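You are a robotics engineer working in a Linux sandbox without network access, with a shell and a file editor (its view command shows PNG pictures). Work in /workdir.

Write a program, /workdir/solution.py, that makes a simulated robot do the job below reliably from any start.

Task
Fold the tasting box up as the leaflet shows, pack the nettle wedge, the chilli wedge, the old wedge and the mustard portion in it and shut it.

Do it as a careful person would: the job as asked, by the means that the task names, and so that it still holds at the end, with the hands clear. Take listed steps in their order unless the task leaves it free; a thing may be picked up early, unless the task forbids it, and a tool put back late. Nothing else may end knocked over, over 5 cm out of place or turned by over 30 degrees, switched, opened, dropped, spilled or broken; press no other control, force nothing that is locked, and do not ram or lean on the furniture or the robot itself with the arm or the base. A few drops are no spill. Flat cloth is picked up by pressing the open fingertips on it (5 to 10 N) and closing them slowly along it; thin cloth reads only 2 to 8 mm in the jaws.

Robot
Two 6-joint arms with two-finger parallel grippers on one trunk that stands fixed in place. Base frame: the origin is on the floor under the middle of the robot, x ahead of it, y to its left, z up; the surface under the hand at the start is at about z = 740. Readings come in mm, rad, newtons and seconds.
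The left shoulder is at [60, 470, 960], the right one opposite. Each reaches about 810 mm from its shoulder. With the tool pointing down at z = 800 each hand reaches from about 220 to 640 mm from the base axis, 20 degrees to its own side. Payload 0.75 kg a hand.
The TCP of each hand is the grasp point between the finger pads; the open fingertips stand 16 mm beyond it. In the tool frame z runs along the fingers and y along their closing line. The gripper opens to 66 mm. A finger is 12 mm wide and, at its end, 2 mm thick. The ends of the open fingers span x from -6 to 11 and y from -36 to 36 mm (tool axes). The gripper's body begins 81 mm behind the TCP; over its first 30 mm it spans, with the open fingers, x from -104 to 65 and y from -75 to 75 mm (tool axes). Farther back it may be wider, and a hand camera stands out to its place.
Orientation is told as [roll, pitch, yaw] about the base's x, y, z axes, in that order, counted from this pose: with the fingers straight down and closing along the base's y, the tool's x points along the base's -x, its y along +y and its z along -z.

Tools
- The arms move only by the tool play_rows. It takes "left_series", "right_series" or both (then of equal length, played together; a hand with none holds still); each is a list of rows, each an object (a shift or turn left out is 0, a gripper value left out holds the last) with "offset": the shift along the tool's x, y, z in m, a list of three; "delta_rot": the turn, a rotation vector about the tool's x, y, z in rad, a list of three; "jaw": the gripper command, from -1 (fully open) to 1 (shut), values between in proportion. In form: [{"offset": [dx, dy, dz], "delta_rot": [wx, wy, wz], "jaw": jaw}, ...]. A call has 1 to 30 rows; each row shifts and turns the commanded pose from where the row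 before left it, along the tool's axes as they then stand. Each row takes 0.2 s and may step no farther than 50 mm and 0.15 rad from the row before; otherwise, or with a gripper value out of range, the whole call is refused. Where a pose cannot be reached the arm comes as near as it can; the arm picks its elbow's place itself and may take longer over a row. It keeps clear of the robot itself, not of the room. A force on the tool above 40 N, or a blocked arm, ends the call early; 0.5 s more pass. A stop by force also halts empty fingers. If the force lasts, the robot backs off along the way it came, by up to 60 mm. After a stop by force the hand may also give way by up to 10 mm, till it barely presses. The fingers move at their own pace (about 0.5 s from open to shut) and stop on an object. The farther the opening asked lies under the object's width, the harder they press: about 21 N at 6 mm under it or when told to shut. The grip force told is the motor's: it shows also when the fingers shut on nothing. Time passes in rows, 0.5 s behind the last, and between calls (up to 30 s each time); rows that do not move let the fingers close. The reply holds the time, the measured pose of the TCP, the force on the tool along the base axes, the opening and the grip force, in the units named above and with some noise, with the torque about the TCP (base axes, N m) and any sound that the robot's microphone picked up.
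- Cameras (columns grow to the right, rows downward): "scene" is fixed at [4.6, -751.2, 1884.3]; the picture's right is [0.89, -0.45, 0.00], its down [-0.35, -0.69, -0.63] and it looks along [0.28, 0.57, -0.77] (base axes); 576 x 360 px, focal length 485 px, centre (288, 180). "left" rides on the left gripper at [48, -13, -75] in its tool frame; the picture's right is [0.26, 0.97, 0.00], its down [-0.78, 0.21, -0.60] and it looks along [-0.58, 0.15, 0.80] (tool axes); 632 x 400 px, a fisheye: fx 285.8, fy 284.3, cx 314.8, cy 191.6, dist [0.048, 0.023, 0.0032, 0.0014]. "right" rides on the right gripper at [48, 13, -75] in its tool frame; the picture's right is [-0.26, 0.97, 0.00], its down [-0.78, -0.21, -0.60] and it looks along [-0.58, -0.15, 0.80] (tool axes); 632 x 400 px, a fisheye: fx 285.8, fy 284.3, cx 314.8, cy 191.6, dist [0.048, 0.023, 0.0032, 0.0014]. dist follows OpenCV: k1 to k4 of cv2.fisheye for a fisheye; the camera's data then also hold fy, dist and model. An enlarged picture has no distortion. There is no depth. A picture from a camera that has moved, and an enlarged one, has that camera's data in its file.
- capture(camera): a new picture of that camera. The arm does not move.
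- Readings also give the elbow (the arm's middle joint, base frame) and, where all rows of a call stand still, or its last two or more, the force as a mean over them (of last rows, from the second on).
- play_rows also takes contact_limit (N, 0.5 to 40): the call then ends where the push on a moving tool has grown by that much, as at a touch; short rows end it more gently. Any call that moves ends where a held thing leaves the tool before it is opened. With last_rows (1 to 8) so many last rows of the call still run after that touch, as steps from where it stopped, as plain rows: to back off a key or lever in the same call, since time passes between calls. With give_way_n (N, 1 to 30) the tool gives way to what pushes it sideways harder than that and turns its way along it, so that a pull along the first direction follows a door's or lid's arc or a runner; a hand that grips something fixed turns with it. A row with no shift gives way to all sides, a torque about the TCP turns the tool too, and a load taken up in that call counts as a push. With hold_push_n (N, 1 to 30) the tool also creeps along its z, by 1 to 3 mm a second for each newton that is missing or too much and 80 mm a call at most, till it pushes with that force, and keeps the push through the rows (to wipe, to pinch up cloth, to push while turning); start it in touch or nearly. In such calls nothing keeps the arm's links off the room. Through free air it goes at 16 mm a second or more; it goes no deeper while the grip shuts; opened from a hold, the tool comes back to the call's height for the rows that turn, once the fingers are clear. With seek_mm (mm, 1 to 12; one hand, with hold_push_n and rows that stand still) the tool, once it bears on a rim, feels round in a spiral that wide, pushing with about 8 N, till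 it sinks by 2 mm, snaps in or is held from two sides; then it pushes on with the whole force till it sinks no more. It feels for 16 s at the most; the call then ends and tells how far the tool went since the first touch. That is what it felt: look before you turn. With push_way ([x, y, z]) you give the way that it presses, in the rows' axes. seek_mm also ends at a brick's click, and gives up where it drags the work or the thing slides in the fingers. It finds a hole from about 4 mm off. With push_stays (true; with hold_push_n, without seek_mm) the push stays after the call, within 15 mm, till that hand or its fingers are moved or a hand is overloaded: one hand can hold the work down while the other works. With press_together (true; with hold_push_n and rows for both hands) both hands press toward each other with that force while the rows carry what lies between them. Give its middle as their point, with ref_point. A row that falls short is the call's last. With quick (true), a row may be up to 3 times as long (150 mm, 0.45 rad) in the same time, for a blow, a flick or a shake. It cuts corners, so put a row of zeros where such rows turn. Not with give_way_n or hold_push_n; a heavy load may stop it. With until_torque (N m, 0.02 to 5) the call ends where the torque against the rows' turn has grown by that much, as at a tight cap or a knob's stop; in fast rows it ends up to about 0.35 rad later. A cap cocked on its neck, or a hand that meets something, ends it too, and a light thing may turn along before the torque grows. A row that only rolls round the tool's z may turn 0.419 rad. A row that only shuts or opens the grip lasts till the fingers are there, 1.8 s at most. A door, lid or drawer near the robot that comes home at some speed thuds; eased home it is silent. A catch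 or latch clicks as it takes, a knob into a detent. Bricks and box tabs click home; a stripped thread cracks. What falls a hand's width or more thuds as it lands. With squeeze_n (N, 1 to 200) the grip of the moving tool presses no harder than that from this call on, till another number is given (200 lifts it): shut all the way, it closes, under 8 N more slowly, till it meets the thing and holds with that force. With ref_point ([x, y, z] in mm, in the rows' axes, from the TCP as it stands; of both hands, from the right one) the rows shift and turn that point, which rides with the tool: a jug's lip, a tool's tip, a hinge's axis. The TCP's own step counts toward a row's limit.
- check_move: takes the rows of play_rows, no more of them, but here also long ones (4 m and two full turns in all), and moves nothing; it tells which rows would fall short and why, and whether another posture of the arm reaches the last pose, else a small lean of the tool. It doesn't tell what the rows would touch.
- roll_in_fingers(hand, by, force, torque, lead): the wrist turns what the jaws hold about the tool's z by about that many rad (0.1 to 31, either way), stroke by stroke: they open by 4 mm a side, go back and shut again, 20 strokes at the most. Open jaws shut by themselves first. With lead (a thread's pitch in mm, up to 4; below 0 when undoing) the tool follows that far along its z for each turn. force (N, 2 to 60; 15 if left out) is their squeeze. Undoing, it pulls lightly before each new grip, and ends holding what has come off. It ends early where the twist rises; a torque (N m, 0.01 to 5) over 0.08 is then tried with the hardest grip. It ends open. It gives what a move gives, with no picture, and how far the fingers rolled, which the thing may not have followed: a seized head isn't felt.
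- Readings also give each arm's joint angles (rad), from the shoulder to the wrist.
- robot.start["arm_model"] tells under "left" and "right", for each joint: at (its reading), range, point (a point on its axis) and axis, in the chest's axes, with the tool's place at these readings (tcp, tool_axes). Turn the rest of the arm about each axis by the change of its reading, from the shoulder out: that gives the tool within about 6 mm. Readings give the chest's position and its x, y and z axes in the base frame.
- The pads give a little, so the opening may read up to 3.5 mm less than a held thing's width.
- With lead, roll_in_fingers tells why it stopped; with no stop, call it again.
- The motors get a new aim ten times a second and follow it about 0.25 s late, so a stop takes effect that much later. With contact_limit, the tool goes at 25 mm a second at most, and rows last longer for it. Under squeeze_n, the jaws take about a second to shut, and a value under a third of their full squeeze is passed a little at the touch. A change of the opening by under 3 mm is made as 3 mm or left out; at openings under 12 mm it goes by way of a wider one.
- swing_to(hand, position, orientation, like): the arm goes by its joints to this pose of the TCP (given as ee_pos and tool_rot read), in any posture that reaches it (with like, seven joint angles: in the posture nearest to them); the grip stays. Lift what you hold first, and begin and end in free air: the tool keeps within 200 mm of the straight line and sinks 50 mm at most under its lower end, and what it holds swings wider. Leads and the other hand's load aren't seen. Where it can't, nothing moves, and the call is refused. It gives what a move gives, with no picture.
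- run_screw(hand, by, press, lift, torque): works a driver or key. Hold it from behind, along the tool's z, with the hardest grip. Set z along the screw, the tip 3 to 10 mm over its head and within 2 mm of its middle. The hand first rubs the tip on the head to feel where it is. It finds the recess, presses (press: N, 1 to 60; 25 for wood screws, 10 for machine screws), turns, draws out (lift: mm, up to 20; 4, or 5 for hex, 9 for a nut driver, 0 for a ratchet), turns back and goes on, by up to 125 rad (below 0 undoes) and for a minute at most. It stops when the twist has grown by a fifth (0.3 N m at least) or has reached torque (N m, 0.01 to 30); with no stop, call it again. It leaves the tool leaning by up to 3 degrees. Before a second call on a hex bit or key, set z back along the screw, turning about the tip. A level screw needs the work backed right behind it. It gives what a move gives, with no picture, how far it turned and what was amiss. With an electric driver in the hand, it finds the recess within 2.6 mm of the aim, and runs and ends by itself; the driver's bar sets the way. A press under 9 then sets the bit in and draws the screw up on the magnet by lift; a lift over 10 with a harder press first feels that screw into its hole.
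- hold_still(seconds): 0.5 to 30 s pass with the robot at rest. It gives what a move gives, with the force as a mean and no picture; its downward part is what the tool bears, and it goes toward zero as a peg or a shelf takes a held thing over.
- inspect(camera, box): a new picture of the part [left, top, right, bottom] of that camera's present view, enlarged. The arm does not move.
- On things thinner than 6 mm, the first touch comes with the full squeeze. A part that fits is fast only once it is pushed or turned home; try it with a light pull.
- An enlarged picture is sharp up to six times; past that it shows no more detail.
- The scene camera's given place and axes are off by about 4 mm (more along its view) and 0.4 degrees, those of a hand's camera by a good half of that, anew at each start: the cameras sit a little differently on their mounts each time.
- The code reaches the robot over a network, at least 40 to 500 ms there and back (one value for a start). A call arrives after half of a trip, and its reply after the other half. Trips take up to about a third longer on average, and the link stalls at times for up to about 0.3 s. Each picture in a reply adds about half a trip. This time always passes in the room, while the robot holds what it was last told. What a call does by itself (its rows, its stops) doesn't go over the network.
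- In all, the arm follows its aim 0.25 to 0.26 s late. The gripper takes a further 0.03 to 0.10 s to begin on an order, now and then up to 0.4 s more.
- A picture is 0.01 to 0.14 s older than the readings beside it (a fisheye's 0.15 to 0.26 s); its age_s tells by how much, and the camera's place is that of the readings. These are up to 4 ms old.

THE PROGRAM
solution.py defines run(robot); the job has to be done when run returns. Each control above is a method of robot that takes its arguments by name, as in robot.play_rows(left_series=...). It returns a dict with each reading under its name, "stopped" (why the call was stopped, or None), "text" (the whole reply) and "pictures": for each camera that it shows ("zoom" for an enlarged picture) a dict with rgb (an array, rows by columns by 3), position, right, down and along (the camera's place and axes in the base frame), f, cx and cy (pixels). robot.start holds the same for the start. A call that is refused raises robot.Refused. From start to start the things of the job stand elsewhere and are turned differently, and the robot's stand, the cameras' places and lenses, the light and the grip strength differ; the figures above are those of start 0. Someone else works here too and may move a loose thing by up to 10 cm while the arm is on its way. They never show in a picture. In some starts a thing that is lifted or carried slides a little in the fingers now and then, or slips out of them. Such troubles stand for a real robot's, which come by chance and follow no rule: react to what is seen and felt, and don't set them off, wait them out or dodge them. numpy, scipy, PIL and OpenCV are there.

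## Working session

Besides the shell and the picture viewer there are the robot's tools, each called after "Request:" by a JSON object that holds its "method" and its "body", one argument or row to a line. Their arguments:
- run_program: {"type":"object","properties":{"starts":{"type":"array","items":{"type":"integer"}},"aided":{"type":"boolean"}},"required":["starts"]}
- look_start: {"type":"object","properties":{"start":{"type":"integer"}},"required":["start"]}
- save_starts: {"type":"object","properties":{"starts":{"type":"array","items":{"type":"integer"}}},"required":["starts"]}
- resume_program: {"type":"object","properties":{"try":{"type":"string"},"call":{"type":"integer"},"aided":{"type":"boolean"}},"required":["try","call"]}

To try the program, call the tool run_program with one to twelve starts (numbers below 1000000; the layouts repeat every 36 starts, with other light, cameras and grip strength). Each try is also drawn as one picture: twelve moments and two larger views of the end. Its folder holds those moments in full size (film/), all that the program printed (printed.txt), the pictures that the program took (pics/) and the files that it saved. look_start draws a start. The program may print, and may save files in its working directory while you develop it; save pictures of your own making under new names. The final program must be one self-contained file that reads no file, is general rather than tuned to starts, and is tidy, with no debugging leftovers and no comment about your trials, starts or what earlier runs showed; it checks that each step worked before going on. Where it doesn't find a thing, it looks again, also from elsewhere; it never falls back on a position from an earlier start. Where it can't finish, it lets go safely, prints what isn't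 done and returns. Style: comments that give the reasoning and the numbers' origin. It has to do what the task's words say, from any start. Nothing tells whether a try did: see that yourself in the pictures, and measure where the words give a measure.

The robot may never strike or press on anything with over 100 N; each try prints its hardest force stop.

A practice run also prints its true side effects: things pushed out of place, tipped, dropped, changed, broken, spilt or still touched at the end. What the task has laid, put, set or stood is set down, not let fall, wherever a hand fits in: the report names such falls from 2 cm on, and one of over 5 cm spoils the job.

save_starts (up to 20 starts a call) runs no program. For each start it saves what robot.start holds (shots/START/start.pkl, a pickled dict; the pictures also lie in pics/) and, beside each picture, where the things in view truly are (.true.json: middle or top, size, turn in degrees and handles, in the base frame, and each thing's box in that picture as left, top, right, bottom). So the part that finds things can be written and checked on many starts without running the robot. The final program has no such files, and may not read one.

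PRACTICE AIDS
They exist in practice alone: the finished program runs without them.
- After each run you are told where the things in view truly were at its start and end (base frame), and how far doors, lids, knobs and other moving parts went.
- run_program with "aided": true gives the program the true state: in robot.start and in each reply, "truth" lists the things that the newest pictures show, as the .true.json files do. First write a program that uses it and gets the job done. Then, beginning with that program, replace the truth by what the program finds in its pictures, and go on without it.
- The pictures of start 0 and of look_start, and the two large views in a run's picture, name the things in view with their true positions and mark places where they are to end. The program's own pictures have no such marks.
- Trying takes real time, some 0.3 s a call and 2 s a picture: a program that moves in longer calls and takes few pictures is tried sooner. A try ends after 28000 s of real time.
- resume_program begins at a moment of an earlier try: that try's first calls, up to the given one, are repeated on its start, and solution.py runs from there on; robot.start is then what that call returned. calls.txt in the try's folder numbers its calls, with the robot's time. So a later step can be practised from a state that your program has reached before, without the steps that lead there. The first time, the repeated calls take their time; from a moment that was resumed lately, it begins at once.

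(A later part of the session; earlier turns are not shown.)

Request:
{"method": "run_program", "body": {
  "starts": [57,69,37,38,39,40],
  "aided": true
}}

```text
start 57: the program ran to its end; ended at 2100 s after 968 calls; force stops 0; side effects: none; picture: runs/082_start57/film.png
truly, at the start (base frame, mm): tasting box middle [406.0, 74.0, 741.0], turned 153.0 degrees; nettle wedge middle [477.0, 370.0, 752.0], turned 145.0 degrees; tasting box inside top [405.0, 73.0, 743.0], turned 153.0 degrees; chilli wedge middle [322.0, 412.0, 752.0], turned -116.0 degrees; old wedge middle [557.0, -402.0, 752.0], turned 85.0 degrees; mustard portion middle [464.0, -352.0, 752.0], turned 117.0 degrees; tasting box right side middle [300.0, 127.0, 741.0], turned to 0.0 degrees (shut 90.0, open 0.0); tasting box right front ear middle [355.0, 237.0, 741.0], turned to -0.0 degrees (shut 90.0, open 0.0); tasting box lid middle [298.0, -141.0, 741.0], turned to 0.0 degrees (shut 90.0, open 0.0); tasting box back wall middle [351.0, -36.0, 741.0], turned to -0.0 degrees (shut 90.0, open 0.0); tasting box left lid wing middle [393.0, -193.0, 741.0], turned to 0.0 degrees (shut 90.0, open 0.0); tasting box right back ear middle [246.0, 18.0, 741.0], turned to 0.0 degrees (shut 90.0, open 0.0); tasting box front wall middle [461.0, 185.0, 741.0], turned to -0.0 degrees (shut 90.0, open 0.0); tasting box left back ear middle [457.0, -88.0, 741.0], turned to 0.0 degrees (shut 90.0, open 0.0); tasting box right lid wing middle [200.0, -96.0, 741.0], turned to 0.0 degrees (shut 90.0, open 0.0); tasting box wall top middle [475.0, 211.0, 741.0], turned to -0.0 degrees (shut 90.0, open 0.0)
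truly, at the end (base frame, mm): tasting box middle [396.0, -14.0, 741.0], turned -178.0 degrees; nettle wedge middle [429.0, 29.0, 755.0], turned 44.0 degrees; tasting box inside top [396.0, -16.0, 743.0], turned -178.0 degrees; chilli wedge middle [358.0, 27.0, 755.0], turned 138.0 degrees; old wedge middle [429.0, -45.0, 755.0], turned -44.0 degrees; mustard portion middle [352.0, -55.0, 755.0], turned -17.0 degrees; tasting box lid flap middle [397.0, -67.0, 973.0], turned to 21.5 degrees (shut 90.0, open 0.0); tasting box lid middle [399.0, -112.0, 870.0], turned to 56.3 degrees (shut 90.0, open 0.0); tasting box right lid wing middle [312.0, -94.0, 867.0], turned to 93.0 degrees (shut 90.0, open 0.0); tasting box left lid wing middle [484.0, -89.0, 867.0], turned to 93.3 degrees (shut 90.0, open 0.0); tasting box wall top middle [393.0, 79.0, 794.0], turned to 93.9 degrees (shut 90.0, open 0.0); tasting box front wall middle [393.0, 82.0, 768.0], turned to 89.5 degrees (shut 90.0, open 0.0); tasting box inner wall middle [393.0, 75.0, 768.0], turned to 85.3 degrees (shut 90.0, open 0.0); tasting box back wall middle [399.0, -127.0, 763.0], turned to 53.2 degrees (shut 90.0, open 0.0); tasting box right back ear middle [336.0, -110.0, 768.0], turned to 88.8 degrees (shut 90.0, open 0.0); tasting box left back ear middle [461.0, -106.0, 768.0], turned to 88.7 degrees (shut 90.0, open 0.0)
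truly, parts that move: tasting box right side turns from 90 (shut) to 0 (open) degrees: 0 at the start, 0 to 152.3 on the way, 89.8 at the end; tasting box right front ear turns from 90 (shut) to 0 (open) degrees: -0 at the start, -49.9 to 154.5 on the way, 89.6 at the end; tasting box lid turns from 90 (shut) to 0 (open) degrees: 0 at the start, 0 to 90 on the way, 56.3 at the end; tasting box back wall turns from 90 (shut) to 0 (open) degrees: -0 at the start, -0.2 to 90.5 on the way, 53.2 at the end; tasting box left lid wing turns from 90 (shut) to 0 (open) degrees: 0 at the start, 0 to 161.1 on the way, 93.3 at the end; tasting box right back ear turns from 90 (shut) to 0 (open) degrees: 0 at the start, -49.9 to 155.3 on the way, 88.8 at the end; tasting box front wall turns from 90 (shut) to 0 (open) degrees: -0 at the start, -0 to 90.5 on the way, 89.5 at the end; tasting box left back ear turns from 90 (shut) to 0 (open) degrees: 0 at the start, -43.2 to 160.6 on the way, 88.7 at the end

start 69: the program ran to its end; ended at 1263 s after 704 calls; force stops 0; side effects: old wedge was let fall 4 cm into its place; picture: runs/082_start69/film.png
truly, at the start (base frame, mm): tasting box middle [382.0, 36.0, 741.0], turned 179.0 degrees; nettle wedge middle [610.0, 443.0, 752.0], turned -72.0 degrees; tasting box inside top [381.0, 34.0, 743.0], turned 179.0 degrees; chilli wedge middle [277.0, 322.0, 752.0], turned -84.0 degrees; old wedge middle [648.0, -295.0, 752.0], turned 108.0 degrees; mustard portion middle [619.0, -426.0, 752.0], turned 146.0 degrees; tasting box right front ear middle [267.0, 161.0, 741.0], turned to -0.0 degrees (shut 90.0, open 0.0); tasting box front wall middle [385.0, 159.0, 741.0], turned to -0.0 degrees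 (shut 90.0, open 0.0); tasting box wall top middle [385.0, 189.0, 741.0], turned to -0.0 degrees (shut 90.0, open 0.0); tasting box inner wall middle [386.0, 218.0, 741.0], turned to -0.0 degrees (shut 90.0, open 0.0); tasting box right back ear middle [261.0, -84.0, 741.0], turned to 0.0 degrees (shut 90.0, open 0.0); tasting box right side middle [263.0, 39.0, 741.0], turned to 0.0 degrees (shut 90.0, open 0.0); tasting box right lid wing middle [268.0, -206.0, 741.0], turned to 0.0 degrees (shut 90.0, open 0.0); tasting box back wall middle [378.0, -87.0, 741.0], turned to -0.0 degrees (shut 90.0, open 0.0); tasting box left front ear middle [503.0, 156.0, 741.0], turned to -0.0 degrees (shut 90.0, open 0.0); tasting box lid middle [376.0, -205.0, 741.0], turned to 0.0 degrees (shut 90.0, open 0.0)
truly, at the end (base frame, mm): tasting box middle [386.0, 27.0, 741.0], turned 180.0 degrees; nettle wedge middle [424.0, 60.0, 755.0], turned 44.0 degrees; tasting box inside top [386.0, 25.0, 743.0], turned 180.0 degrees; chilli wedge middle [349.0, 63.0, 755.0], turned 134.0 degrees; old wedge middle [438.0, -91.0, 778.0], turned -79.0 degrees; mustard portion middle [619.0, -426.0, 752.0], turned 146.0 degrees; tasting box lid flap middle [386.0, -328.0, 742.0], turned to 0.2 degrees (shut 90.0, open 0.0); tasting box right lid wing middle [278.0, -218.0, 742.0], turned to 0.0 degrees (shut 90.0, open 0.0); tasting box lid middle [386.0, -214.0, 741.0], turned to -0.0 degrees (shut 90.0, open 0.0); tasting box wall top middle [386.0, 120.0, 795.0], turned to 88.5 degrees (shut 90.0, open 0.0); tasting box left lid wing middle [494.0, -218.0, 742.0], turned to 1.4 degrees (shut 90.0, open 0.0); tasting box front wall middle [386.0, 124.0, 768.0], turned to 89.5 degrees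 (shut 90.0, open 0.0); tasting box inner wall middle [386.0, 117.0, 769.0], turned to 90.7 degrees (shut 90.0, open 0.0); tasting box left front ear middle [449.0, 120.0, 768.0], turned to 89.6 degrees (shut 90.0, open 0.0); tasting box back wall middle [386.0, -96.0, 741.0], turned to 0.0 degrees (shut 90.0, open 0.0); tasting box right back ear middle [324.0, -66.0, 768.0], turned to 91.3 degrees (shut 90.0, open 0.0)
truly, parts that move: tasting box right front ear turns from 90 (shut) to 0 (open) degrees: -0 at the start, -47.3 to 151.7 on the way, 89.6 at the end; tasting box front wall turns from 90 (shut) to 0 (open) degrees: -0 at the start, -0 to 90.5 on the way, 89.5 at the end; tasting box wall top turns from 90 (shut) to 0 (open) degrees: -0 at the start, -0 to 97.5 on the way, 88.5 at the end; tasting box inner wall turns from 90 (shut) to 0 (open) degrees: -0 at the start, -1.6 to 110.2 on the way, 90.7 at the end; tasting box right back ear turns from 90 (shut) to 0 (open) degrees: 0 at the start, -47.3 to 155.8 on the way, 91.3 at the end; tasting box right side turns from 90 (shut) to 0 (open) degrees: 0 at the start, 0 to 151.6 on the way, 90.1 at the end; tasting box right lid wing turns from 90 (shut) to 0 (open) degrees: 0 at the start, 0 to 0 on the way, 0 at the end; tasting box back wall turns from 90 (shut) to 0 (open) degrees: -0 at the start, -0.3 to 0.6 on the way, 0 at the end
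END None 704 box [386.0, 27.0, 741.0] 0 t0 nS=90? fS=90? nFE=90? fFE=90 nBE=91 fBE=96? FW=90 WT=88 IW=91 fW=1

start 37: the program ran to its end; ended at 1819 s after 880 calls; force stops 0; side effects: none; picture: runs/082_start37/film.png
truly, at the start (base frame, mm): tasting box middle [382.0, -10.0, 741.0], turned 145.0 degrees; nettle wedge middle [583.0, 299.0, 752.0], turned 155.0 degrees; tasting box inside top [381.0, -12.0, 743.0], turned 145.0 degrees; chilli wedge middle [424.0, 317.0, 752.0], turned 64.0 degrees; old wedge middle [571.0, -379.0, 752.0], turned 147.0 degrees; mustard portion middle [407.0, -346.0, 752.0], turned 40.0 degrees; tasting box right front ear middle [356.0, 158.0, 741.0], turned to -0.0 degrees (shut 90.0, open 0.0); tasting box right side middle [286.0, 58.0, 741.0], turned to 0.0 degrees (shut 90.0, open 0.0); tasting box left back ear middle [408.0, -178.0, 741.0], turned to 0.0 degrees (shut 90.0, open 0.0); tasting box left lid wing middle [329.0, -272.0, 741.0], turned to 0.0 degrees (shut 90.0, open 0.0); tasting box back wall middle [311.0, -111.0, 741.0], turned to -0.0 degrees (shut 90.0, open 0.0); tasting box front wall middle [453.0, 91.0, 741.0], turned to -0.0 degrees (shut 90.0, open 0.0); tasting box wall top middle [471.0, 115.0, 741.0], turned to -0.0 degrees (shut 90.0, open 0.0); tasting box lid middle [243.0, -207.0, 741.0], turned to 0.0 degrees (shut 90.0, open 0.0); tasting box inner wall middle [487.0, 139.0, 741.0], turned to -0.0 degrees (shut 90.0, open 0.0); tasting box left side middle [479.0, -78.0, 741.0], turned to 0.0 degrees (shut 90.0, open 0.0)
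truly, at the end (base frame, mm): tasting box middle [393.0, 1.0, 741.0], turned -179.0 degrees; tasting box inside top [393.0, 0.0, 743.0], turned -179.0 degrees; tasting box wall top middle [392.0, 95.0, 795.0], turned to 85.7 degrees (shut 90.0, open 0.0); tasting box right back ear middle [332.0, -93.0, 768.0], turned to 89.6 degrees (shut 90.0, open 0.0); tasting box back wall middle [394.0, -96.0, 768.0], turned to 87.7 degrees (shut 90.0, open 0.0); tasting box front wall middle [392.0, 98.0, 768.0], turned to 89.5 degrees (shut 90.0, open 0.0); tasting box inner wall middle [392.0, 91.0, 769.0], turned to 93.5 degrees (shut 90.0, open 0.0); tasting box lid flap middle [392.0, 87.0, 767.0], turned to 85.8 degrees (shut 90.0, open 0.0); tasting box left back ear middle [456.0, -92.0, 768.0], turned to 89.5 degrees (shut 90.0, open 0.0); tasting box lid middle [393.0, -6.0, 792.0], turned to 94.0 degrees (shut 90.0, open 0.0); tasting box right lid wing middle [306.0, -4.0, 771.0], turned to 88.0 degrees (shut 90.0, open 0.0); tasting box right side middle [301.0, 1.0, 768.0], turned to 89.6 degrees (shut 90.0, open 0.0)
truly, parts that move: tasting box right front ear turns from 90 (shut) to 0 (open) degrees: -0 at the start, -46.1 to 150.4 on the way, 89.6 at the end; tasting box right side turns from 90 (shut) to 0 (open) degrees: 0 at the start, 0 to 151.3 on the way, 89.6 at the end; tasting box left back ear turns from 90 (shut) to 0 (open) degrees: 0 at the start, -67.1 to 159.1 on the way, 89.5 at the end; tasting box left lid wing turns from 90 (shut) to 0 (open) degrees: 0 at the start, 0 to 158.9 on the way, 92.5 at the end; tasting box back wall turns from 90 (shut) to 0 (open) degrees: -0 at the start, -0.2 to 90.5 on the way, 87.7 at the end; tasting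 box front wall turns from 90 (shut) to 0 (open) degrees: -0 at the start, -0 to 90.5 on the way, 89.5 at the end; tasting box wall top turns from 90 (shut) to 0 (open) degrees: -0 at the start, -0.2 to 97.4 on the way, 85.7 at the end; tasting box lid turns from 90 (shut) to 0 (open) degrees: 0 at the start, 0 to 94 on the way, 94 at the end
CHECKPOINT shut call 878
The box is folded, packed and shut.
END None 880 box [393.0, 1.0, 741.0] 1 t0 nS=90 fS=90? nFE=90? fFE=90? nBE=90 fBE=90 FW=90 WT=86 IW=94 BW=88 LID=94 nW=88 fW=92? FL=86

start 38: the program ran to its end; ended at 1696 s after 846 calls; force stops 0; side effects: none; picture: runs/082_start38/film.png
truly, at the start (base frame, mm): tasting box middle [448.0, 90.0, 741.0], turned -169.0 degrees; nettle wedge middle [455.0, 498.0, 752.0], turned -49.0 degrees; tasting box inside top [448.0, 88.0, 743.0], turned -169.0 degrees; chilli wedge middle [593.0, 379.0, 752.0], turned -173.0 degrees; old wedge middle [676.0, -387.0, 752.0], turned 58.0 degrees; mustard portion middle [359.0, -387.0, 752.0], turned -62.0 degrees; tasting box right front ear middle [309.0, 188.0, 741.0], turned to -0.0 degrees (shut 90.0, open 0.0); tasting box right side middle [332.0, 67.0, 741.0], turned to 0.0 degrees (shut 90.0, open 0.0); tasting box front wall middle [425.0, 211.0, 741.0], turned to -0.0 degrees (shut 90.0, open 0.0); tasting box wall top middle [419.0, 240.0, 741.0], turned to -0.0 degrees (shut 90.0, open 0.0); tasting box inner wall middle [414.0, 269.0, 741.0], turned to -0.0 degrees (shut 90.0, open 0.0); tasting box right back ear middle [355.0, -53.0, 741.0], turned to 0.0 degrees (shut 90.0, open 0.0); tasting box right lid wing middle [389.0, -171.0, 741.0], turned to 0.0 degrees (shut 90.0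, open 0.0); tasting box back wall middle [471.0, -31.0, 741.0], turned to -0.0 degrees (shut 90.0, open 0.0); tasting box left front ear middle [541.0, 232.0, 741.0], turned to -0.0 degrees (shut 90.0, open 0.0); tasting box left side middle [564.0, 112.0, 741.0], turned to 0.0 degrees (shut 90.0, open 0.0)
truly, at the end (base frame, mm): tasting box middle [388.0, 0.0, 741.0], turned -178.0 degrees; tasting box inside top [388.0, -1.0, 743.0], turned -178.0 degrees; tasting box wall top middle [385.0, 94.0, 795.0], turned to 88.4 degrees (shut 90.0, open 0.0); tasting box right back ear middle [329.0, -95.0, 768.0], turned to 89.5 degrees (shut 90.0, open 0.0); tasting box back wall middle [392.0, -97.0, 768.0], turned to 87.8 degrees (shut 90.0, open 0.0); tasting box right front ear middle [323.0, 92.0, 768.0], turned to 89.6 degrees (shut 90.0, open 0.0); tasting box front wall middle [385.0, 97.0, 768.0], turned to 89.5 degrees (shut 90.0, open 0.0); tasting box inner wall middle [385.0, 90.0, 769.0], turned to 90.8 degrees (shut 90.0, open 0.0); tasting box lid flap middle [385.0, 86.0, 770.0], turned to 86.8 degrees (shut 90.0, open 0.0); tasting box left back ear middle [454.0, -91.0, 768.0], turned to 89.5 degrees (shut 90.0, open 0.0); tasting box lid middle [388.0, -7.0, 793.0], turned to 93.0 degrees (shut 90.0, open 0.0); tasting box right lid wing middle [302.0, -6.0, 772.0], turned to 92.3 degrees (shut 90.0, open 0.0); tasting box right side middle [296.0, -3.0, 768.0], turned to 89.4 degrees (shut 90.0, open 0.0)
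truly, parts that move: tasting box right front ear turns from 90 (shut) to 0 (open) degrees: -0 at the start, -43.4 to 153.2 on the way, 89.6 at the end; tasting box right side turns from 90 (shut) to 0 (open) degrees: 0 at the start, 0 to 150.5 on the way, 89.4 at the end; tasting box front wall turns from 90 (shut) to 0 (open) degrees: -0 at the start, -0 to 90.5 on the way, 89.5 at the end; tasting box wall top turns from 90 (shut) to 0 (open) degrees: -0 at the start, -0.1 to 98 on the way, 88.4 at the end; tasting box inner wall turns from 90 (shut) to 0 (open) degrees: -0 at the start, -1.9 to 100.3 on the way, 90.8 at the end; tasting box right back ear turns from 90 (shut) to 0 (open) degrees: 0 at the start, -43.4 to 158.3 on the way, 89.5 at the end; tasting box right lid wing turns from 90 (shut) to 0 (open) degrees: 0 at the start, 0 to 155.9 on the way, 92.3 at the end; tasting box back wall turns from 90 (shut) to 0 (open) degrees: -0 at the start, -0.1 to 90.6 on the way, 87.8 at the end
CHECKPOINT shut call 844
The box is folded, packed and shut.
END None 846 box [388.0, 0.0, 741.0] 2 t0 nS=89 fS=90? nFE=90 fFE=90? nBE=90? fBE=90 FW=90 WT=88 IW=91 BW=88 LID=93 nW=92 fW=93? FL=87

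start 39: the program ran to its end; ended at 1621 s after 843 calls; force stops 0; side effects: none; picture: runs/082_start39/film.png
truly, at the start (base frame, mm): tasting box middle [448.0, 100.0, 741.0], turned -177.0 degrees; nettle wedge middle [562.0, 390.0, 752.0], turned -35.0 degrees; tasting box inside top [448.0, 98.0, 743.0], turned -177.0 degrees; chilli wedge middle [410.0, 439.0, 752.0], turned 139.0 degrees; old wedge middle [377.0, -422.0, 752.0], turned -114.0 degrees; mustard portion middle [697.0, -452.0, 752.0], turned -32.0 degrees; tasting box right back ear middle [337.0, -29.0, 741.0], turned to 0.0 degrees (shut 90.0, open 0.0); tasting box right side middle [330.0, 93.0, 741.0], turned to 0.0 degrees (shut 90.0, open 0.0); tasting box right front ear middle [323.0, 216.0, 741.0], turned to -0.0 degrees (shut 90.0, open 0.0); tasting box right lid wing middle [354.0, -150.0, 741.0], turned to 0.0 degrees (shut 90.0, open 0.0); tasting box front wall middle [441.0, 223.0, 741.0], turned to -0.0 degrees (shut 90.0, open 0.0); tasting box wall top middle [439.0, 253.0, 741.0], turned to -0.0 degrees (shut 90.0, open 0.0); tasting box back wall middle [455.0, -23.0, 741.0], turned to -0.0 degrees (shut 90.0, open 0.0); tasting box inner wall middle [438.0, 282.0, 741.0], turned to -0.0 degrees (shut 90.0, open 0.0); tasting box lid middle [461.0, -141.0, 741.0], turned to 0.0 degrees (shut 90.0, open 0.0); tasting box left side middle [566.0, 107.0, 741.0], turned to 0.0 degrees (shut 90.0, open 0.0)
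truly, at the end (base frame, mm): tasting box middle [393.0, -3.0, 741.0], turned -179.0 degrees; tasting box inside top [393.0, -5.0, 743.0], turned -179.0 degrees; tasting box wall top middle [391.0, 90.0, 795.0], turned to 89.7 degrees (shut 90.0, open 0.0); tasting box right back ear middle [332.0, -98.0, 768.0], turned to 89.5 degrees (shut 90.0, open 0.0); tasting box back wall middle [395.0, -101.0, 768.0], turned to 87.7 degrees (shut 90.0, open 0.0); tasting box front wall middle [391.0, 93.0, 768.0], turned to 89.5 degrees (shut 90.0, open 0.0); tasting box inner wall middle [391.0, 86.0, 768.0], turned to 89.5 degrees (shut 90.0, open 0.0); tasting box lid flap middle [391.0, 82.0, 770.0], turned to 86.7 degrees (shut 90.0, open 0.0); tasting box left back ear middle [457.0, -96.0, 768.0], turned to 89.6 degrees (shut 90.0, open 0.0); tasting box lid middle [393.0, -11.0, 793.0], turned to 93.1 degrees (shut 90.0, open 0.0); tasting box right lid wing middle [307.0, -9.0, 772.0], turned to 92.7 degrees (shut 90.0, open 0.0); tasting box right side middle [301.0, -5.0, 768.0], turned to 89.4 degrees (shut 90.0, open 0.0)
truly, parts that move: tasting box right back ear turns from 90 (shut) to 0 (open) degrees: 0 at the start, -43.1 to 154.6 on the way, 89.5 at the end; tasting box right side turns from 90 (shut) to 0 (open) degrees: 0 at the start, 0 to 150.4 on the way, 89.4 at the end; tasting box right front ear turns from 90 (shut) to 0 (open) degrees: -0 at the start, -43.2 to 153.9 on the way, 89.6 at the end; tasting box right lid wing turns from 90 (shut) to 0 (open) degrees: 0 at the start, 0 to 156.6 on the way, 92.7 at the end; tasting box front wall turns from 90 (shut) to 0 (open) degrees: -0 at the start, -0 to 90.5 on the way, 89.5 at the end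; tasting box wall top turns from 90 (shut) to 0 (open) degrees: -0 at the start, -0.1 to 97.7 on the way, 89.7 at the end; tasting box back wall turns from 90 (shut) to 0 (open) degrees: -0 at the start, -0.3 to 90.5 on the way, 87.7 at the end; tasting box inner wall turns from 90 (shut) to 0 (open) degrees: -0 at the start, -0 to 100.7 on the way, 89.5 at the end
CHECKPOINT shut call 841
The box is folded, packed and shut.
END None 843 box [393.0, -3.0, 741.0] 1 t0 nS=89 fS=90? nFE=90? fFE=90? nBE=90 fBE=90 FW=90 WT=90 IW=90 BW=88 LID=93 nW=93 fW=92? FL=87

start 40: the program ran to its end; ended at 1076 s after 561 calls; force stops 0; side effects: none; picture: runs/082_start40/film.png
truly, at the start (base frame, mm): tasting box middle [367.0, 132.0, 741.0], turned -177.0 degrees; nettle wedge middle [566.0, 489.0, 752.0], turned 43.0 degrees; tasting box inside top [368.0, 130.0, 743.0], turned -177.0 degrees; chilli wedge middle [397.0, 421.0, 752.0], turned -165.0 degrees; old wedge middle [619.0, -325.0, 752.0], turned -54.0 degrees; mustard portion middle [343.0, -352.0, 752.0], turned 61.0 degrees; tasting box front wall middle [362.0, 255.0, 741.0], turned to -0.0 degrees (shut 90.0, open 0.0); tasting box wall top middle [360.0, 285.0, 741.0], turned to -0.0 degrees (shut 90.0, open 0.0); tasting box inner wall middle [359.0, 314.0, 741.0], turned to -0.0 degrees (shut 90.0, open 0.0); tasting box left front ear middle [480.0, 260.0, 741.0], turned to -0.0 degrees (shut 90.0, open 0.0); tasting box right front ear middle [244.0, 249.0, 741.0], turned to -0.0 degrees (shut 90.0, open 0.0); tasting box right back ear middle [255.0, 4.0, 741.0], turned to 0.0 degrees (shut 90.0, open 0.0); tasting box back wall middle [373.0, 9.0, 741.0], turned to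 -0.0 degrees (shut 90.0, open 0.0); tasting box right lid wing middle [271.0, -118.0, 741.0], turned to 0.0 degrees (shut 90.0, open 0.0); tasting box left side middle [486.0, 137.0, 741.0], turned to 0.0 degrees (shut 90.0, open 0.0); tasting box lid middle [379.0, -109.0, 741.0], turned to 0.0 degrees (shut 90.0, open 0.0)
truly, at the end (base frame, mm): tasting box middle [391.0, 50.0, 742.0], turned -178.0 degrees; nettle wedge middle [566.0, 489.0, 752.0], turned 43.0 degrees; tasting box inside top [391.0, 49.0, 743.0], turned -178.0 degrees; chilli wedge middle [397.0, 421.0, 752.0], turned -165.0 degrees; old wedge middle [619.0, -325.0, 752.0], turned -54.0 degrees; mustard portion middle [358.0, -425.0, 752.0], turned 59.0 degrees; tasting box lid flap middle [403.0, -304.0, 742.0], turned to 0.0 degrees (shut 90.0, open 0.0); tasting box wall top middle [387.0, 180.0, 787.0], turned to 31.3 degrees (shut 90.0, open 0.0); tasting box inner wall middle [388.0, 159.0, 804.0], turned to 63.7 degrees (shut 90.0, open 0.0); tasting box right lid wing middle [292.0, -198.0, 742.0], turned to 0.0 degrees (shut 90.0, open 0.0); tasting box lid middle [400.0, -191.0, 741.0], turned to -0.0 degrees (shut 90.0, open 0.0); tasting box front wall middle [388.0, 164.0, 762.0], turned to 51.5 degrees (shut 90.0, open 0.0); tasting box right front ear middle [326.0, 143.0, 768.0], turned to 87.1 degrees (shut 90.0, open 0.0); tasting box left front ear middle [451.0, 147.0, 768.0], turned to 86.6 degrees (shut 90.0, open 0.0); tasting box left lid wing middle [508.0, -191.0, 742.0], turned to 0.0 degrees (shut 90.0, open 0.0); tasting box back wall middle [396.0, -73.0, 741.0], turned to -0.0 degrees (shut 90.0, open 0.0)
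truly, parts that move: tasting box front wall turns from 90 (shut) to 0 (open) degrees: -0 at the start, -0 to 90.5 on the way, 51.5 at the end; tasting box wall top turns from 90 (shut) to 0 (open) degrees: -0 at the start, -0.7 to 97.5 on the way, 31.3 at the end; tasting box inner wall turns from 90 (shut) to 0 (open) degrees: -0 at the start, -1.8 to 110.2 on the way, 63.7 at the end; tasting box left front ear turns from 90 (shut) to 0 (open) degrees: -0 at the start, -47.6 to 157.2 on the way, 86.6 at the end; tasting box right front ear turns from 90 (shut) to 0 (open) degrees: -0 at the start, -47 to 150.5 on the way, 87.1 at the end; tasting box right back ear turns from 90 (shut) to 0 (open) degrees: 0 at the start, -47 to 157.2 on the way, 92.1 at the end; tasting box back wall turns from 90 (shut) to 0 (open) degrees: -0 at the start, -0 to 0.6 on the way, -0 at the end; tasting box right lid wing turns from 90 (shut) to 0 (open) degrees: 0 at the start, 0 to 0 on the way, 0 at the end
END None 561 box [391.0, 50.0, 742.0] 2 t0 nS=90? fS=89? nFE=87 fFE=87 nBE=92? fBE=94? FW=52 WT=31 IW=64
```

```bash
cd /workdir; cp -r dev/src dev/old/src_082; for s in 57 69 37 38 39 40; do ls -l --time-style=full-iso runs/082_start$s | awk '{print $7,$9}' | sort | tail -1; done; sed -n '/CHECKPOINT ears/,$p' runs/082_start40/log.txt | sed -E 's/ [nf](FE|BE|S)=[0-9()]+//g; s/the commanded pose.*//; s/play_rows \[\] stopped in//' | cut -c1-130 | head -60
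```

```text
08:39:59.540238175 film
08:19:49.556180330 film
08:33:12.488218716 film
08:30:27.220210815 film
08:29:26.696207921 film
08:18:21.308176112 film
CHECKPOINT ears call 318
  edge: in(71.1,7.3) out(107.2,2.1) g6 F[-8.9 -0.9 -6.1]
  top: in(32.4,60.0) out(64.1,72.1) g0 F[ 0.8 -2.  -4.7]
SEE 337 [399.6  55.7  -0.1] n480 FW=-0(1) box [400.0, 60.0, 742.0] 0 t0 nS
  edge: in(74.8,6.1) out(110.9,0.9) g6 F[-10.2   0.6  -4. ]
  top: in(33.3,59.7) out(65.0,71.8) g0 F[ 1.1 -0.1 -3.4]
SEE 355 [400.   55.3  -0.2] n481 FW=-0(0) box [400.0, 60.0, 742.0] 0 t0 nS
  edge: in(74.3,6.3) out(110.7,1.1) g7 F[-10.7  -1.1  -5.9] WT=3
  top: in(31.6,59.4) out(63.2,71.6) g0 F[ 0.6 -3.1 -4.7] WT=9
SEE 375 [399.9  55.5  -0.3] n477 FW=4(1) box [401.0, 60.0, 742.0] 0 t0 nS
  edge: in(73.9,6.1) out(110.0,0.8) g6 F[-10.5  -1.4  -5.6] FW=-0 WT=7
  top: in(42.1,59.8) out(74.2,72.4) g2 F[-3.9 -1.4 -5.5] FW=23 WT=31 IW=12
SEE 395 [399.8  53.5  -0.4] n485 FW=10(5) box [400.0, 58.0, 742.0] 0 t0 nS
CHECKPOINT edge0 call 395
  up: in(-7.5,104.7) out(41.9,66.2) g0 F[-2.6 -0.8 -2.4] FW=80 WT=24 IW=8
  over: in(-51.3,44.3) out(3.8,34.1) g0 F[-0.8 -0.1 -4.1] FW=90 WT=91 IW=13
  in 25: in(-47.8,33.2) out(3.0,29.0) g0 F[-0.3  0.3 -5.8] FW=89 WT=98 IW=21
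  in 35: in(-44.3,25.3) out(1.8,24.8) g0 F[-0.7 -0.2 -6.3] FW=90 WT=98 IW=31
   call 410  row 2 (left hand): the held thing left the tool; 
  in 42: in(-41.7,14.8) out(5.9,14.6) g21 F[-0.7  0.5 -2.6] FW=82 WT=72 IW=51
  in 46: in(-41.1,13.0) out(5.6,12.8) g14 F[-1.8 -0.9 -6.4] FW=82 WT=70 IW=56
  down: in(-39.4,7.4) out(4.4,7.1) g4 F[-0.4  0.2 -3.2] FW=83 WT=65 IW=66
  w38: in(-37.9,5.9) out(3.9,5.8) g15 F[2.  2.4 4.4] FW=84 WT=62 IW=70
  w34: in(-36.6,6.1) out(4.0,5.8) g22 F[2.9 2.9 5. ] FW=83 WT=56 IW=78
  w30: in(-36.2,6.2) out(4.4,5.9) g22 F[3.8 3.  5.4] FW=83 WT=54 IW=80
  w26: in(-35.1,6.1) out(4.9,5.6) g21 F[4.3 2.8 5.8] FW=83 WT=51 IW=83
  w22: in(-34.6,6.1) out(5.4,5.6) g20 F[5.3 3.1 6.5] FW=83 WT=50 IW=85
  w18: in(-31.9,4.9) out(6.7,4.4) g22 F[4.9 1.9 6.8] FW=84 WT=44 IW=92
  w14: in(-29.8,4.8) out(8.2,4.4) g21 F[4.3 0.6 6. ] FW=84 WT=41 IW=95
  w10: in(-29.5,4.9) out(8.5,4.5) g20 F[5.3 0.8 6.5] FW=84 WT=40 IW=96
  pull 0: in(-27.6,3.3) out(8.6,3.9) g21 F[-6.1 -5.9 -2.9] FW=85 WT=36 IW=102
  pull 6: in(-27.6,3.2) out(8.6,3.8) g21 F[ 0.6 -5.5 -0.3] FW=85 WT=36 IW=102
  pull 12: in(-27.2,3.1) out(8.8,3.8) g20 F[ 6.4 -5.7  1.5] FW=85 WT=34 IW=104
  pull 17: in(-26.6,2.9) out(8.7,3.6) g23 F[11.5 -5.6  3.3] FW=85 WT=30 IW=109
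  pinch: in(-24.6,3.2) out(10.5,3.3) g23 F[3.1 0.4 5.5] FW=86 WT=29 IW=110
  home 10: in(-24.6,3.2) out(10.5,3.3) g23 F[3.1 0.4 5.5] FW=86 WT=29 IW=110
SEE 434 [398.8  63.1  -0.3] n497 FW=48(50) WT=57(42) IW=55(64) box [399.0, 67.0, 742.0] 0 t0 nS
CHECKPOINT edge1 call 434
  over: in(-46.7,39.3) out(8.1,29.4) g1 F[-3.1 -2.  -2. ] FW=77 WT=47 IW=64
   call 446  row 2 (left hand): the held thing left the tool; 
  in 25: in(-42.8,26.1) out(8.1,22.9) g0 F[-2.3 -1.5 -1.8] FW=58 WT=51 IW=64
  in 35: in(-39.4,21.8) out(8.7,22.0) g10 F[-5.2 -4.1 -7.6] FW=59 WT=44 IW=76
  in 42: in(-39.0,20.7) out(8.0,20.9) g15 F[ -7.7  -7.  -15.4] FW=60 WT=37 IW=84
  in 46: in(-39.2,18.3) out(7.5,18.1) g15 F[ -7.6  -7.2 -17.5] FW=60 WT=36 IW=84
  down: in(-39.1,15.3) out(7.0,15.0) g13 F[ -7.2  -6.9 -17.6] FW=60 WT=36 IW=84
  down: in(-38.8,13.4) out(6.7,12.9) g11 F[ -5.8  -5.3 -17.3] FW=60 WT=36 IW=84
  down: in(-38.8,11.8) out(6.7,11.3) g11 F[ -4.7  -4.  -17.6] FW=60 WT=36 IW=84
  down: in(-38.7,10.0) out(6.5,9.5) g10 F[ -3.6  -2.8 -18.7] FW=60 WT=36 IW=84
  w38: in(-37.4,9.4) out(6.1,9.1) g21 F[-0.2  0.3  1.3] FW=60 WT=27 IW=93
  w34: in(-37.3,9.5) out(6.2,9.0) g21 F[1.4 1.4 2.7] FW=60 WT=27 IW=93
  w30: in(-36.8,9.6) out(6.7,8.9) g21 F[2.5 2.  3.5] FW=60 WT=27 IW=93
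  w26: in(-35.1,9.5) out(8.4,8.8) g21 F[2.3 1.3 3.2] FW=59 WT=27 IW=93
  w22: in(-34.4,9.6) out(9.1,8.9) g22 F[2.8 1.  3.1] FW=59 WT=27 IW=94
  w18: in(-34.2,9.7) out(9.3,8.8) g21 F[4.1 1.7 4.2] FW=59 WT=27 IW=94
  w14: in(-34.0,9.7) out(9.5,8.8) g21 F[5.5 2.5 5.3] FW=59 WT=27 IW=94
  w10: in(-33.1,9.8) out(10.4,8.7) g21 F[6.1 2.5 5.6] FW=59 WT=27 IW=94
  pull 0: in(-35.0,10.0) out(8.5,10.2) g21 F[-6.1 -5.1 -6.3] FW=62 WT=26 IW=92
  pull 6: in(-34.0,9.4) out(9.5,9.8) g21 F[-0.7 -5.6 -4.6] FW=61 WT=27 IW=93
  pull 12: in(-33.7,9.3) out(9.8,9.8) g21 F[ 5.1 -5.7 -2.8] FW=61 WT=27 IW=93
  pull 17: in(-32.7,9.3) out(10.8,10.0) g21 F[ 9.4 -6.1 -2. ] FW=60 WT=27 IW=94
```

```bash
cd /workdir; sed -n '/CHECKPOINT back/,$p' runs/082_start57/log.txt | sed -E 's/ [nf](FE|S|W)=[0-9()]+//g; s/the commanded pose.*//; s/play_rows \[\] stopped in//' | cut -c1-170 | head -100; echo; sed -n '/CHECKPOINT raised/,$p' runs/082_start38/log.txt | sed -E 's/ [nf](FE|S|W)=[0-9()]+//g; s/the commanded pose.*//; s/play_rows \[\] stopped in//' | cut -c1-170
```

```text
CHECKPOINT back call 843
  tuck: in(47.9,26.7) out(47.9,26.7) g26 F[-2.8 -1.4  4.1] 
  tuck: in(-42.4,27.0) out(-42.4,27.0) g25 F[-3.6 -3.7  6.5] nBE=100
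  lifted: in(226.5,85.1) out(228.9,84.8) g13 F[ 1.5 -1.4  5.4] LID=8 FL=66
  lifted: in(203.5,133.5) out(205.9,133.7) g13 F[-0.3  0.3  2. ] LID=12 FL=61
  lifted: in(170.7,173.2) out(173.1,173.7) g13 F[-0.7 -1.5  4.4] LID=13 FL=57
  lifted: in(127.9,207.3) out(130.2,208.1) g13 F[-1.  -1.2  2.5] LID=14 FL=53
  lifted: in(78.5,230.9) out(80.6,232.1) g14 F[-0.4 -1.7  1.3] LID=18 FL=48
  lifted: in(23.6,243.9) out(25.5,245.3) g13 F[ 2.2 -2.9 -0.4] LID=18 FL=42
  back: in(167.9,176.1) out(170.2,176.6) g14 F[-0.8 -1.7  0.2] LID=9 FL=57
  let go: in(135.1,228.1) out(174.6,237.0) g0 F[ 2.7 -4.   2.4] LID=5 FL=62
SEE 871 [392.    4.8   0.2] n396 fBE=98(95) nBE=94(91) FW=90(90) FL=62(62) BW=28(27) LID=4(5) box [386.0, 7.0, 741.0] 0 t0 nS=
CHECKPOINT raised call 871
  lid 55 L [98.8 43.1] [4. 5.] R [  2.9 123.7] [-5.2  4.5] box [386.0, 7.0] 0 LID=56 BW=90 FL=62
  61/80 L [ 85.9 119.7] [2.3 0.4] R [ 10.6 111.3] [-5.9  5.3] box [386.0, 7.0] 0 LID=63 BW=90? FL=71
  67/93 L [84.1 96.4] [2.2 0.8] R [ 15.6 100.4] [-4.3  4.1] box [386.0, 7.0] 0 LID=72 BW=90? FL=85
  71/104 L [79.2 82.9] [1.6 0.6] R [18.5 92.2] [-4.2  4. ] box [386.0, 2.0] 0 LID=78 BW=90? FL=86
  74/110 L [77.4 72.3] [0.8 1.4] R [21.4 88.6] [-4.3  2.7] box [386.0, -1.0] 0 LID=80 BW=90? FL=90
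  78/110 L [81.  67.2] [-0.   0.8] R [26.3 89. ] [-2.  -3.3] box [386.0, 0.0] 0 LID=76 BW=90? FL=94
  83/106 L [85.8 61.7] [-0.  2.] R [30.4 89. ] [  0.9 -10.2] box [390.0, 4.0] 0 LID=76 BW=90? FL=95
  press 85 2 L [149.4 113. ] [-0.1  0.1] R [32.7 89. ] [  0.5 -12.1] box [391.0, 7.0] 0 LID=76 BW=90? FL=94
  press 87 3 L [149.5 113. ] [-0.4 -0. ] R [34.8 89. ] [  0.9 -15.3] box [392.0, 9.0] 0 LID=76 BW=90? FL=94
  press 88 3 L [149.4 112.8] [-0.1  0.3] R [34.8 88.9] [  3.  -17.6] box [392.0, 9.0] 0 LID=76 BW=90? FL=94
  press 89 3 L [149.4 112.8] [-0.2  0.2] R [35.2 88.9] [  4.4 -19.4] box [392.0, 9.0] 0 LID=76 BW=90? FL=94
  press 90 3 L [149.5 112.9] [-0.5 -0.1] R [36.  88.7] [  4.4 -20.3] box [393.0, 10.0] 0 LID=76 BW=90? FL=94
  press 90 4 L [149.5 112.9] [-0.6 -0.2] R [36.  88.7] [  4.4 -21.3] box [393.0, 10.0] 0 LID=76 BW=90? FL=94
  press 90 6 L [149.6 112.9] [-0.8 -0.3] R [36.1 88.6] [  4.3 -23.1] box [393.0, 10.0] 0 LID=76 BW=90? FL=94
  press 90 8 L [149.6 113. ] [-0.9 -0.5] R [36.  88.6] [  4.5 -25.2] box [393.0, 10.0] 0 LID=76 BW=90? FL=94
  press 90 11 L [149.7 113. ] [-1.2 -0.6] R [36.  88.5] [  4.7 -28.1] box [393.0, 10.0] 0 LID=76 BW=90? FL=94
  held L [150.  113.8] [-2.8 -2.4] R [38.4 96.2] [-5.3 -2.6] box [393.0, 10.0] 0 LID=74 BW=90? FL=74
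SEE 905 [394.6  10.3   0.9] n331 fBE=89(95) nBE=92(90) FW=104(90) FL=71(74) BW=35(38) LID=44(41) box [389.0, 12.0, 741.0] 1 t0 nS
  lid 55 L [97.4 45.6] [6.9 5.5] R [  4.6 122.9] [-5.9  4.9] box [389.0, 11.0] 0 LID=58 BW=89 FL=74
  61/80 L [ 85.4 119.3] [2.2 0.5] R [ 11.3 112.3] [-6.1  4.8] box [389.0, 11.0] 0 LID=66 BW=89? FL=74
  67/93 L [82.5 97.4] [ 2.4 -0.1] R [ 16.6 100.3] [-4.4  3.9] box [389.0, 11.0] 0 LID=76 BW=89? FL=76
  71/104 L [78.8 82.9] [-0.4 -0.9] R [19.6 92.7] [-2.9  2.8] box [388.0, 5.0] 0 LID=79 BW=89? FL=81
  74/110 L [76.6 73.1] [0.8 0.7] R [20.6 89.4] [-0.1 -0.2] box [388.0, 1.0] 0 LID=80 BW=89? FL=83
  78/110 L [80.4 67.4] [1.6 1.8] R [25.7 90.3] [ 1.9 -6.1] box [389.0, 2.0] 0 LID=75 BW=89? FL=88
  83/106 L [85.5 63.7] [-1.8 -0.5] R [30.  90.2] [  3.2 -11.9] box [393.0, 6.0] 0 LID=75 BW=89? FL=89
  press 85 2 L [145.4 115.5] [ 1.3 -0.3] R [33.5 90.2] [ -0.  -12.3] box [395.0, 10.0] 0 LID=75 BW=89? FL=88
  press 87 3 L [145.6 115.6] [ 1.  -0.6] R [35.4 90.2] [  0.3 -15.4] box [396.0, 12.0] 0 LID=76 BW=89? FL=87
  press 88 3 L [145.8 115.6] [ 0.6 -0.8] R [35.5 90.1] [  2.2 -17.5] box [396.0, 12.0] 0 LID=76 BW=89? FL=87
  press 89 3 L [145.5 115.5] [ 1.  -0.5] R [36.5 90.1] [  2.5 -18.7] box [397.0, 13.0] 0 LID=76 BW=89? FL=86
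  press 90 3 L [145.6 115.5] [ 0.8 -0.7] R [37. 90.] [  3.5 -20.2] box [397.0, 13.0] 0 LID=76 BW=89? FL=86
  press 90 4 L [145.7 115.5] [ 0.5 -0.9] R [37.  90.1] [  3.6 -21.2] box [397.0, 13.0] 0 LID=76 BW=89? FL=85
  press 90 6 L [145.8 115.6] [ 0.3 -1.1] R [37.  89.9] [  3.6 -23.1] box [397.0, 13.0] 0 LID=76 BW=89? FL=84
  press 90 8 L [145.9 115.6] [ 0.  -1.3] R [36.7 89.7] [  3.9 -25.1] box [397.0, 13.0] 0 LID=76 BW=89? FL=84
  press 90 11 L [146.  115.6] [-0.2 -1.4] R [27.1 58.6] [-3.6 -9. ] box [394.0, 8.0] 0 LID=90 BW=89? FL=-3
  held L [146.6 116.4] [-1.9 -3.1] R [27.7 61.9] [-1.6 -2.5] box [395.0, 8.0] 0 LID=89 BW=89? FL=21
SEE 939 [400.4  -2.8   1.3] n345 fBE=89(90) nBE=91(89) FW=104(90) FL=16(22) BW=52(53) LID=58(56) box [395.0, 0.0, 741.0] 2 t0 nS=
  lid 55 L [96.3 45.8] [7.3 5.3] R [  5.3 122.1] [-5.8  5.3] box [395.0, -3.0] 0 LID=65 BW=53? FL=22
  61/80 L [ 85.2 121.7] [ 0.6 -2. ] R [ 11.8 112. ] [-4.1  3.9] box [395.0, -3.0] 0 LID=73 BW=84? FL=29
  67/93 L [82.  97.7] [ 2.3 -0.4] R [ 17.5 100.3] [-5.1  4.4] box [395.0, -4.0] 0 LID=80 BW=84? FL=30
  71/104 L [77.6 83.2] [-0.1 -1.2] R [20.7 93.4] [-4.7  3.5] box [395.0, -5.0] 0 LID=84 BW=84? FL=30
  74/110 L [73.8 74.3] [ 1.4 -0.2] R [22.2 86.5] [-4.9  4. ] box [395.0, -8.0] 0 LID=87 BW=84? FL=30
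  78/110 L [75.5 68.8] [ 1.9 -0.1] R [23.7 78.6] [-4.2  3.3] box [395.0, -9.0] 0 LID=88 BW=84? FL=30
  83/106 L [78.6 65.4] [ 2.4 -0.2] R [25.6 67.7] [-4.3  3.5] box [395.0, -9.0] 0 LID=89 BW=84? FL=30
  press 85 2 L [138.8 116.9] [1.4 0. ] R [27.1 64.6] [-4.9  3.2] box [395.0, -9.0] 0 LID=89 BW=84? FL=30
  press 87 3 L [138.9 116.9] [ 1.2 -0.1] R [28.2 62.8] [-4.7  0.8] box [395.0, -9.0] 0 LID=89 BW=84? FL=26
  press 88 3 L [139. 117.] [ 0.9 -0.4] R [28.5 62. ] [-3.7 -0.6] box [395.0, -9.0] 0 LID=89 BW=84? FL=22
  press 89 3 L [139.1 117. ] [ 0.7 -0.4] R [28.5 61.1] [-2.4 -2.1] box [395.0, -9.0] 0 LID=89 BW=84? FL=16
  press 90 3 L [139.2 117.1] [ 0.4 -0.7] R [28.4 60.1] [-1.2 -3.5] box [395.0, -9.0] 0 LID=90 BW=84? FL=8
  press 90 4 L [139.2 117.1] [ 0.4 -0.7] R [28.9 59.4] [-2.7 -3.2] box [395.0, -9.0] 0 LID=90 BW=84? FL=2
  held L [140.2 118. ] [-2.1 -2.9] R [30.7 60.4] [-4.4  0.2] box [396.0, -9.0] 0 LID=89 BW=84? FL=11
SEE 967 [401.8 -16.5   1.5] n347 fBE=89(89) nBE=89(89) FW=104(90) FL=19(22) BW=52(53) LID=58(56) box [396.0, -14.0, 741.0] 2 t0 n
END None 968 box [396.0, -14.0, 741.0] 2 t0???? nBE=89 fBE=89 FW=90 WT=94 IW=85 BW=53 LID=56 FL=22
EXC TypeError("can't multiply sequence by non-int of type 'numpy.bool'") [('run', 2096), ('run', 1934), ('shut', 1920), ('until', 1782), ('keep_within', 1793), ('until', 

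CHECKPOINT raised call 818
  lid 55 L [99.5 45.5] [0.8 1.2] R [  3.8 124.9] [-1.4  1.5] box [388.0, 10.0] 0 BW=88? LID=55 FL=66
  61/80 L [ 85.1 121. ] [ 0.4 -1.7] R [ 13.3 114. ] [-2.3  1.5] box [388.0, 10.0] 0 BW=91? LID=63 FL=71
  67/93 L [84.  96.7] [ 0.6 -0.5] R [ 19.3 102.2] [-4.1  2.5] box [388.0, 10.0] 0 BW=91? LID=73 FL=85
  71/104 L [79.7 82.2] [-0.9 -0.7] R [21.5 94.4] [-2.5  1.5] box [388.0, 4.0] 0 BW=91? LID=77 FL=89
  74/110 L [77.  72.2] [-0.8  0.2] R [22.7 87.7] [-1.9  1.4] box [388.0, 1.0] 0 BW=91? LID=80 FL=92
  78/110 L [77.5 66.9] [-0.4 -0.3] R [24.5 80.9] [-0.2 -0.5] box [388.0, 0.0] 0 BW=91? LID=83 FL=92
  83/106 L [82.1 62.9] [-0.8 -0.3] R [27.  69.5] [-1.6  0.6] box [388.0, 0.0] 0 BW=91? LID=87 FL=91
  press 85 2 L [143.6 114.1] [-0.2 -0.3] R [27.8 64.8] [-2.9  1.5] box [388.0, 0.0] 0 BW=91? LID=89 FL=90
  press 87 3 L [143.7 114.2] [-0.6 -0.7] R [27.8 60.3] [-2.  0.] box [388.0, 0.0] 0 BW=91? LID=91 FL=88
  press 88 3 L [143.8 114.2] [-0.7 -0.8] R [28.  58.3] [-2.1  0.1] box [388.0, 0.0] 0 BW=91? LID=92 FL=88
  held L [144.6 114.8] [-2.8 -2.6] R [28.3 54.6] [-4.2  2.3] box [388.0, 0.0] 0 BW=91? LID=93 FL=87
SEE 844 [395.9  -4.    1.8] n470 fBE=99(90) nBE=98(90) FW=90(90) FL=72(87) BW=91(88) LID=89(93) box [388.0, 0.0, 741.0] 2 t0 nS=
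CHECKPOINT shut call 844
The box is folded, packed and shut.
END None 846 box [388.0, 0.0, 741.0] 2 t0?? nBE=90? fBE=90 FW=90 WT=88 IW=91 BW=88 LID=93? FL=87
```

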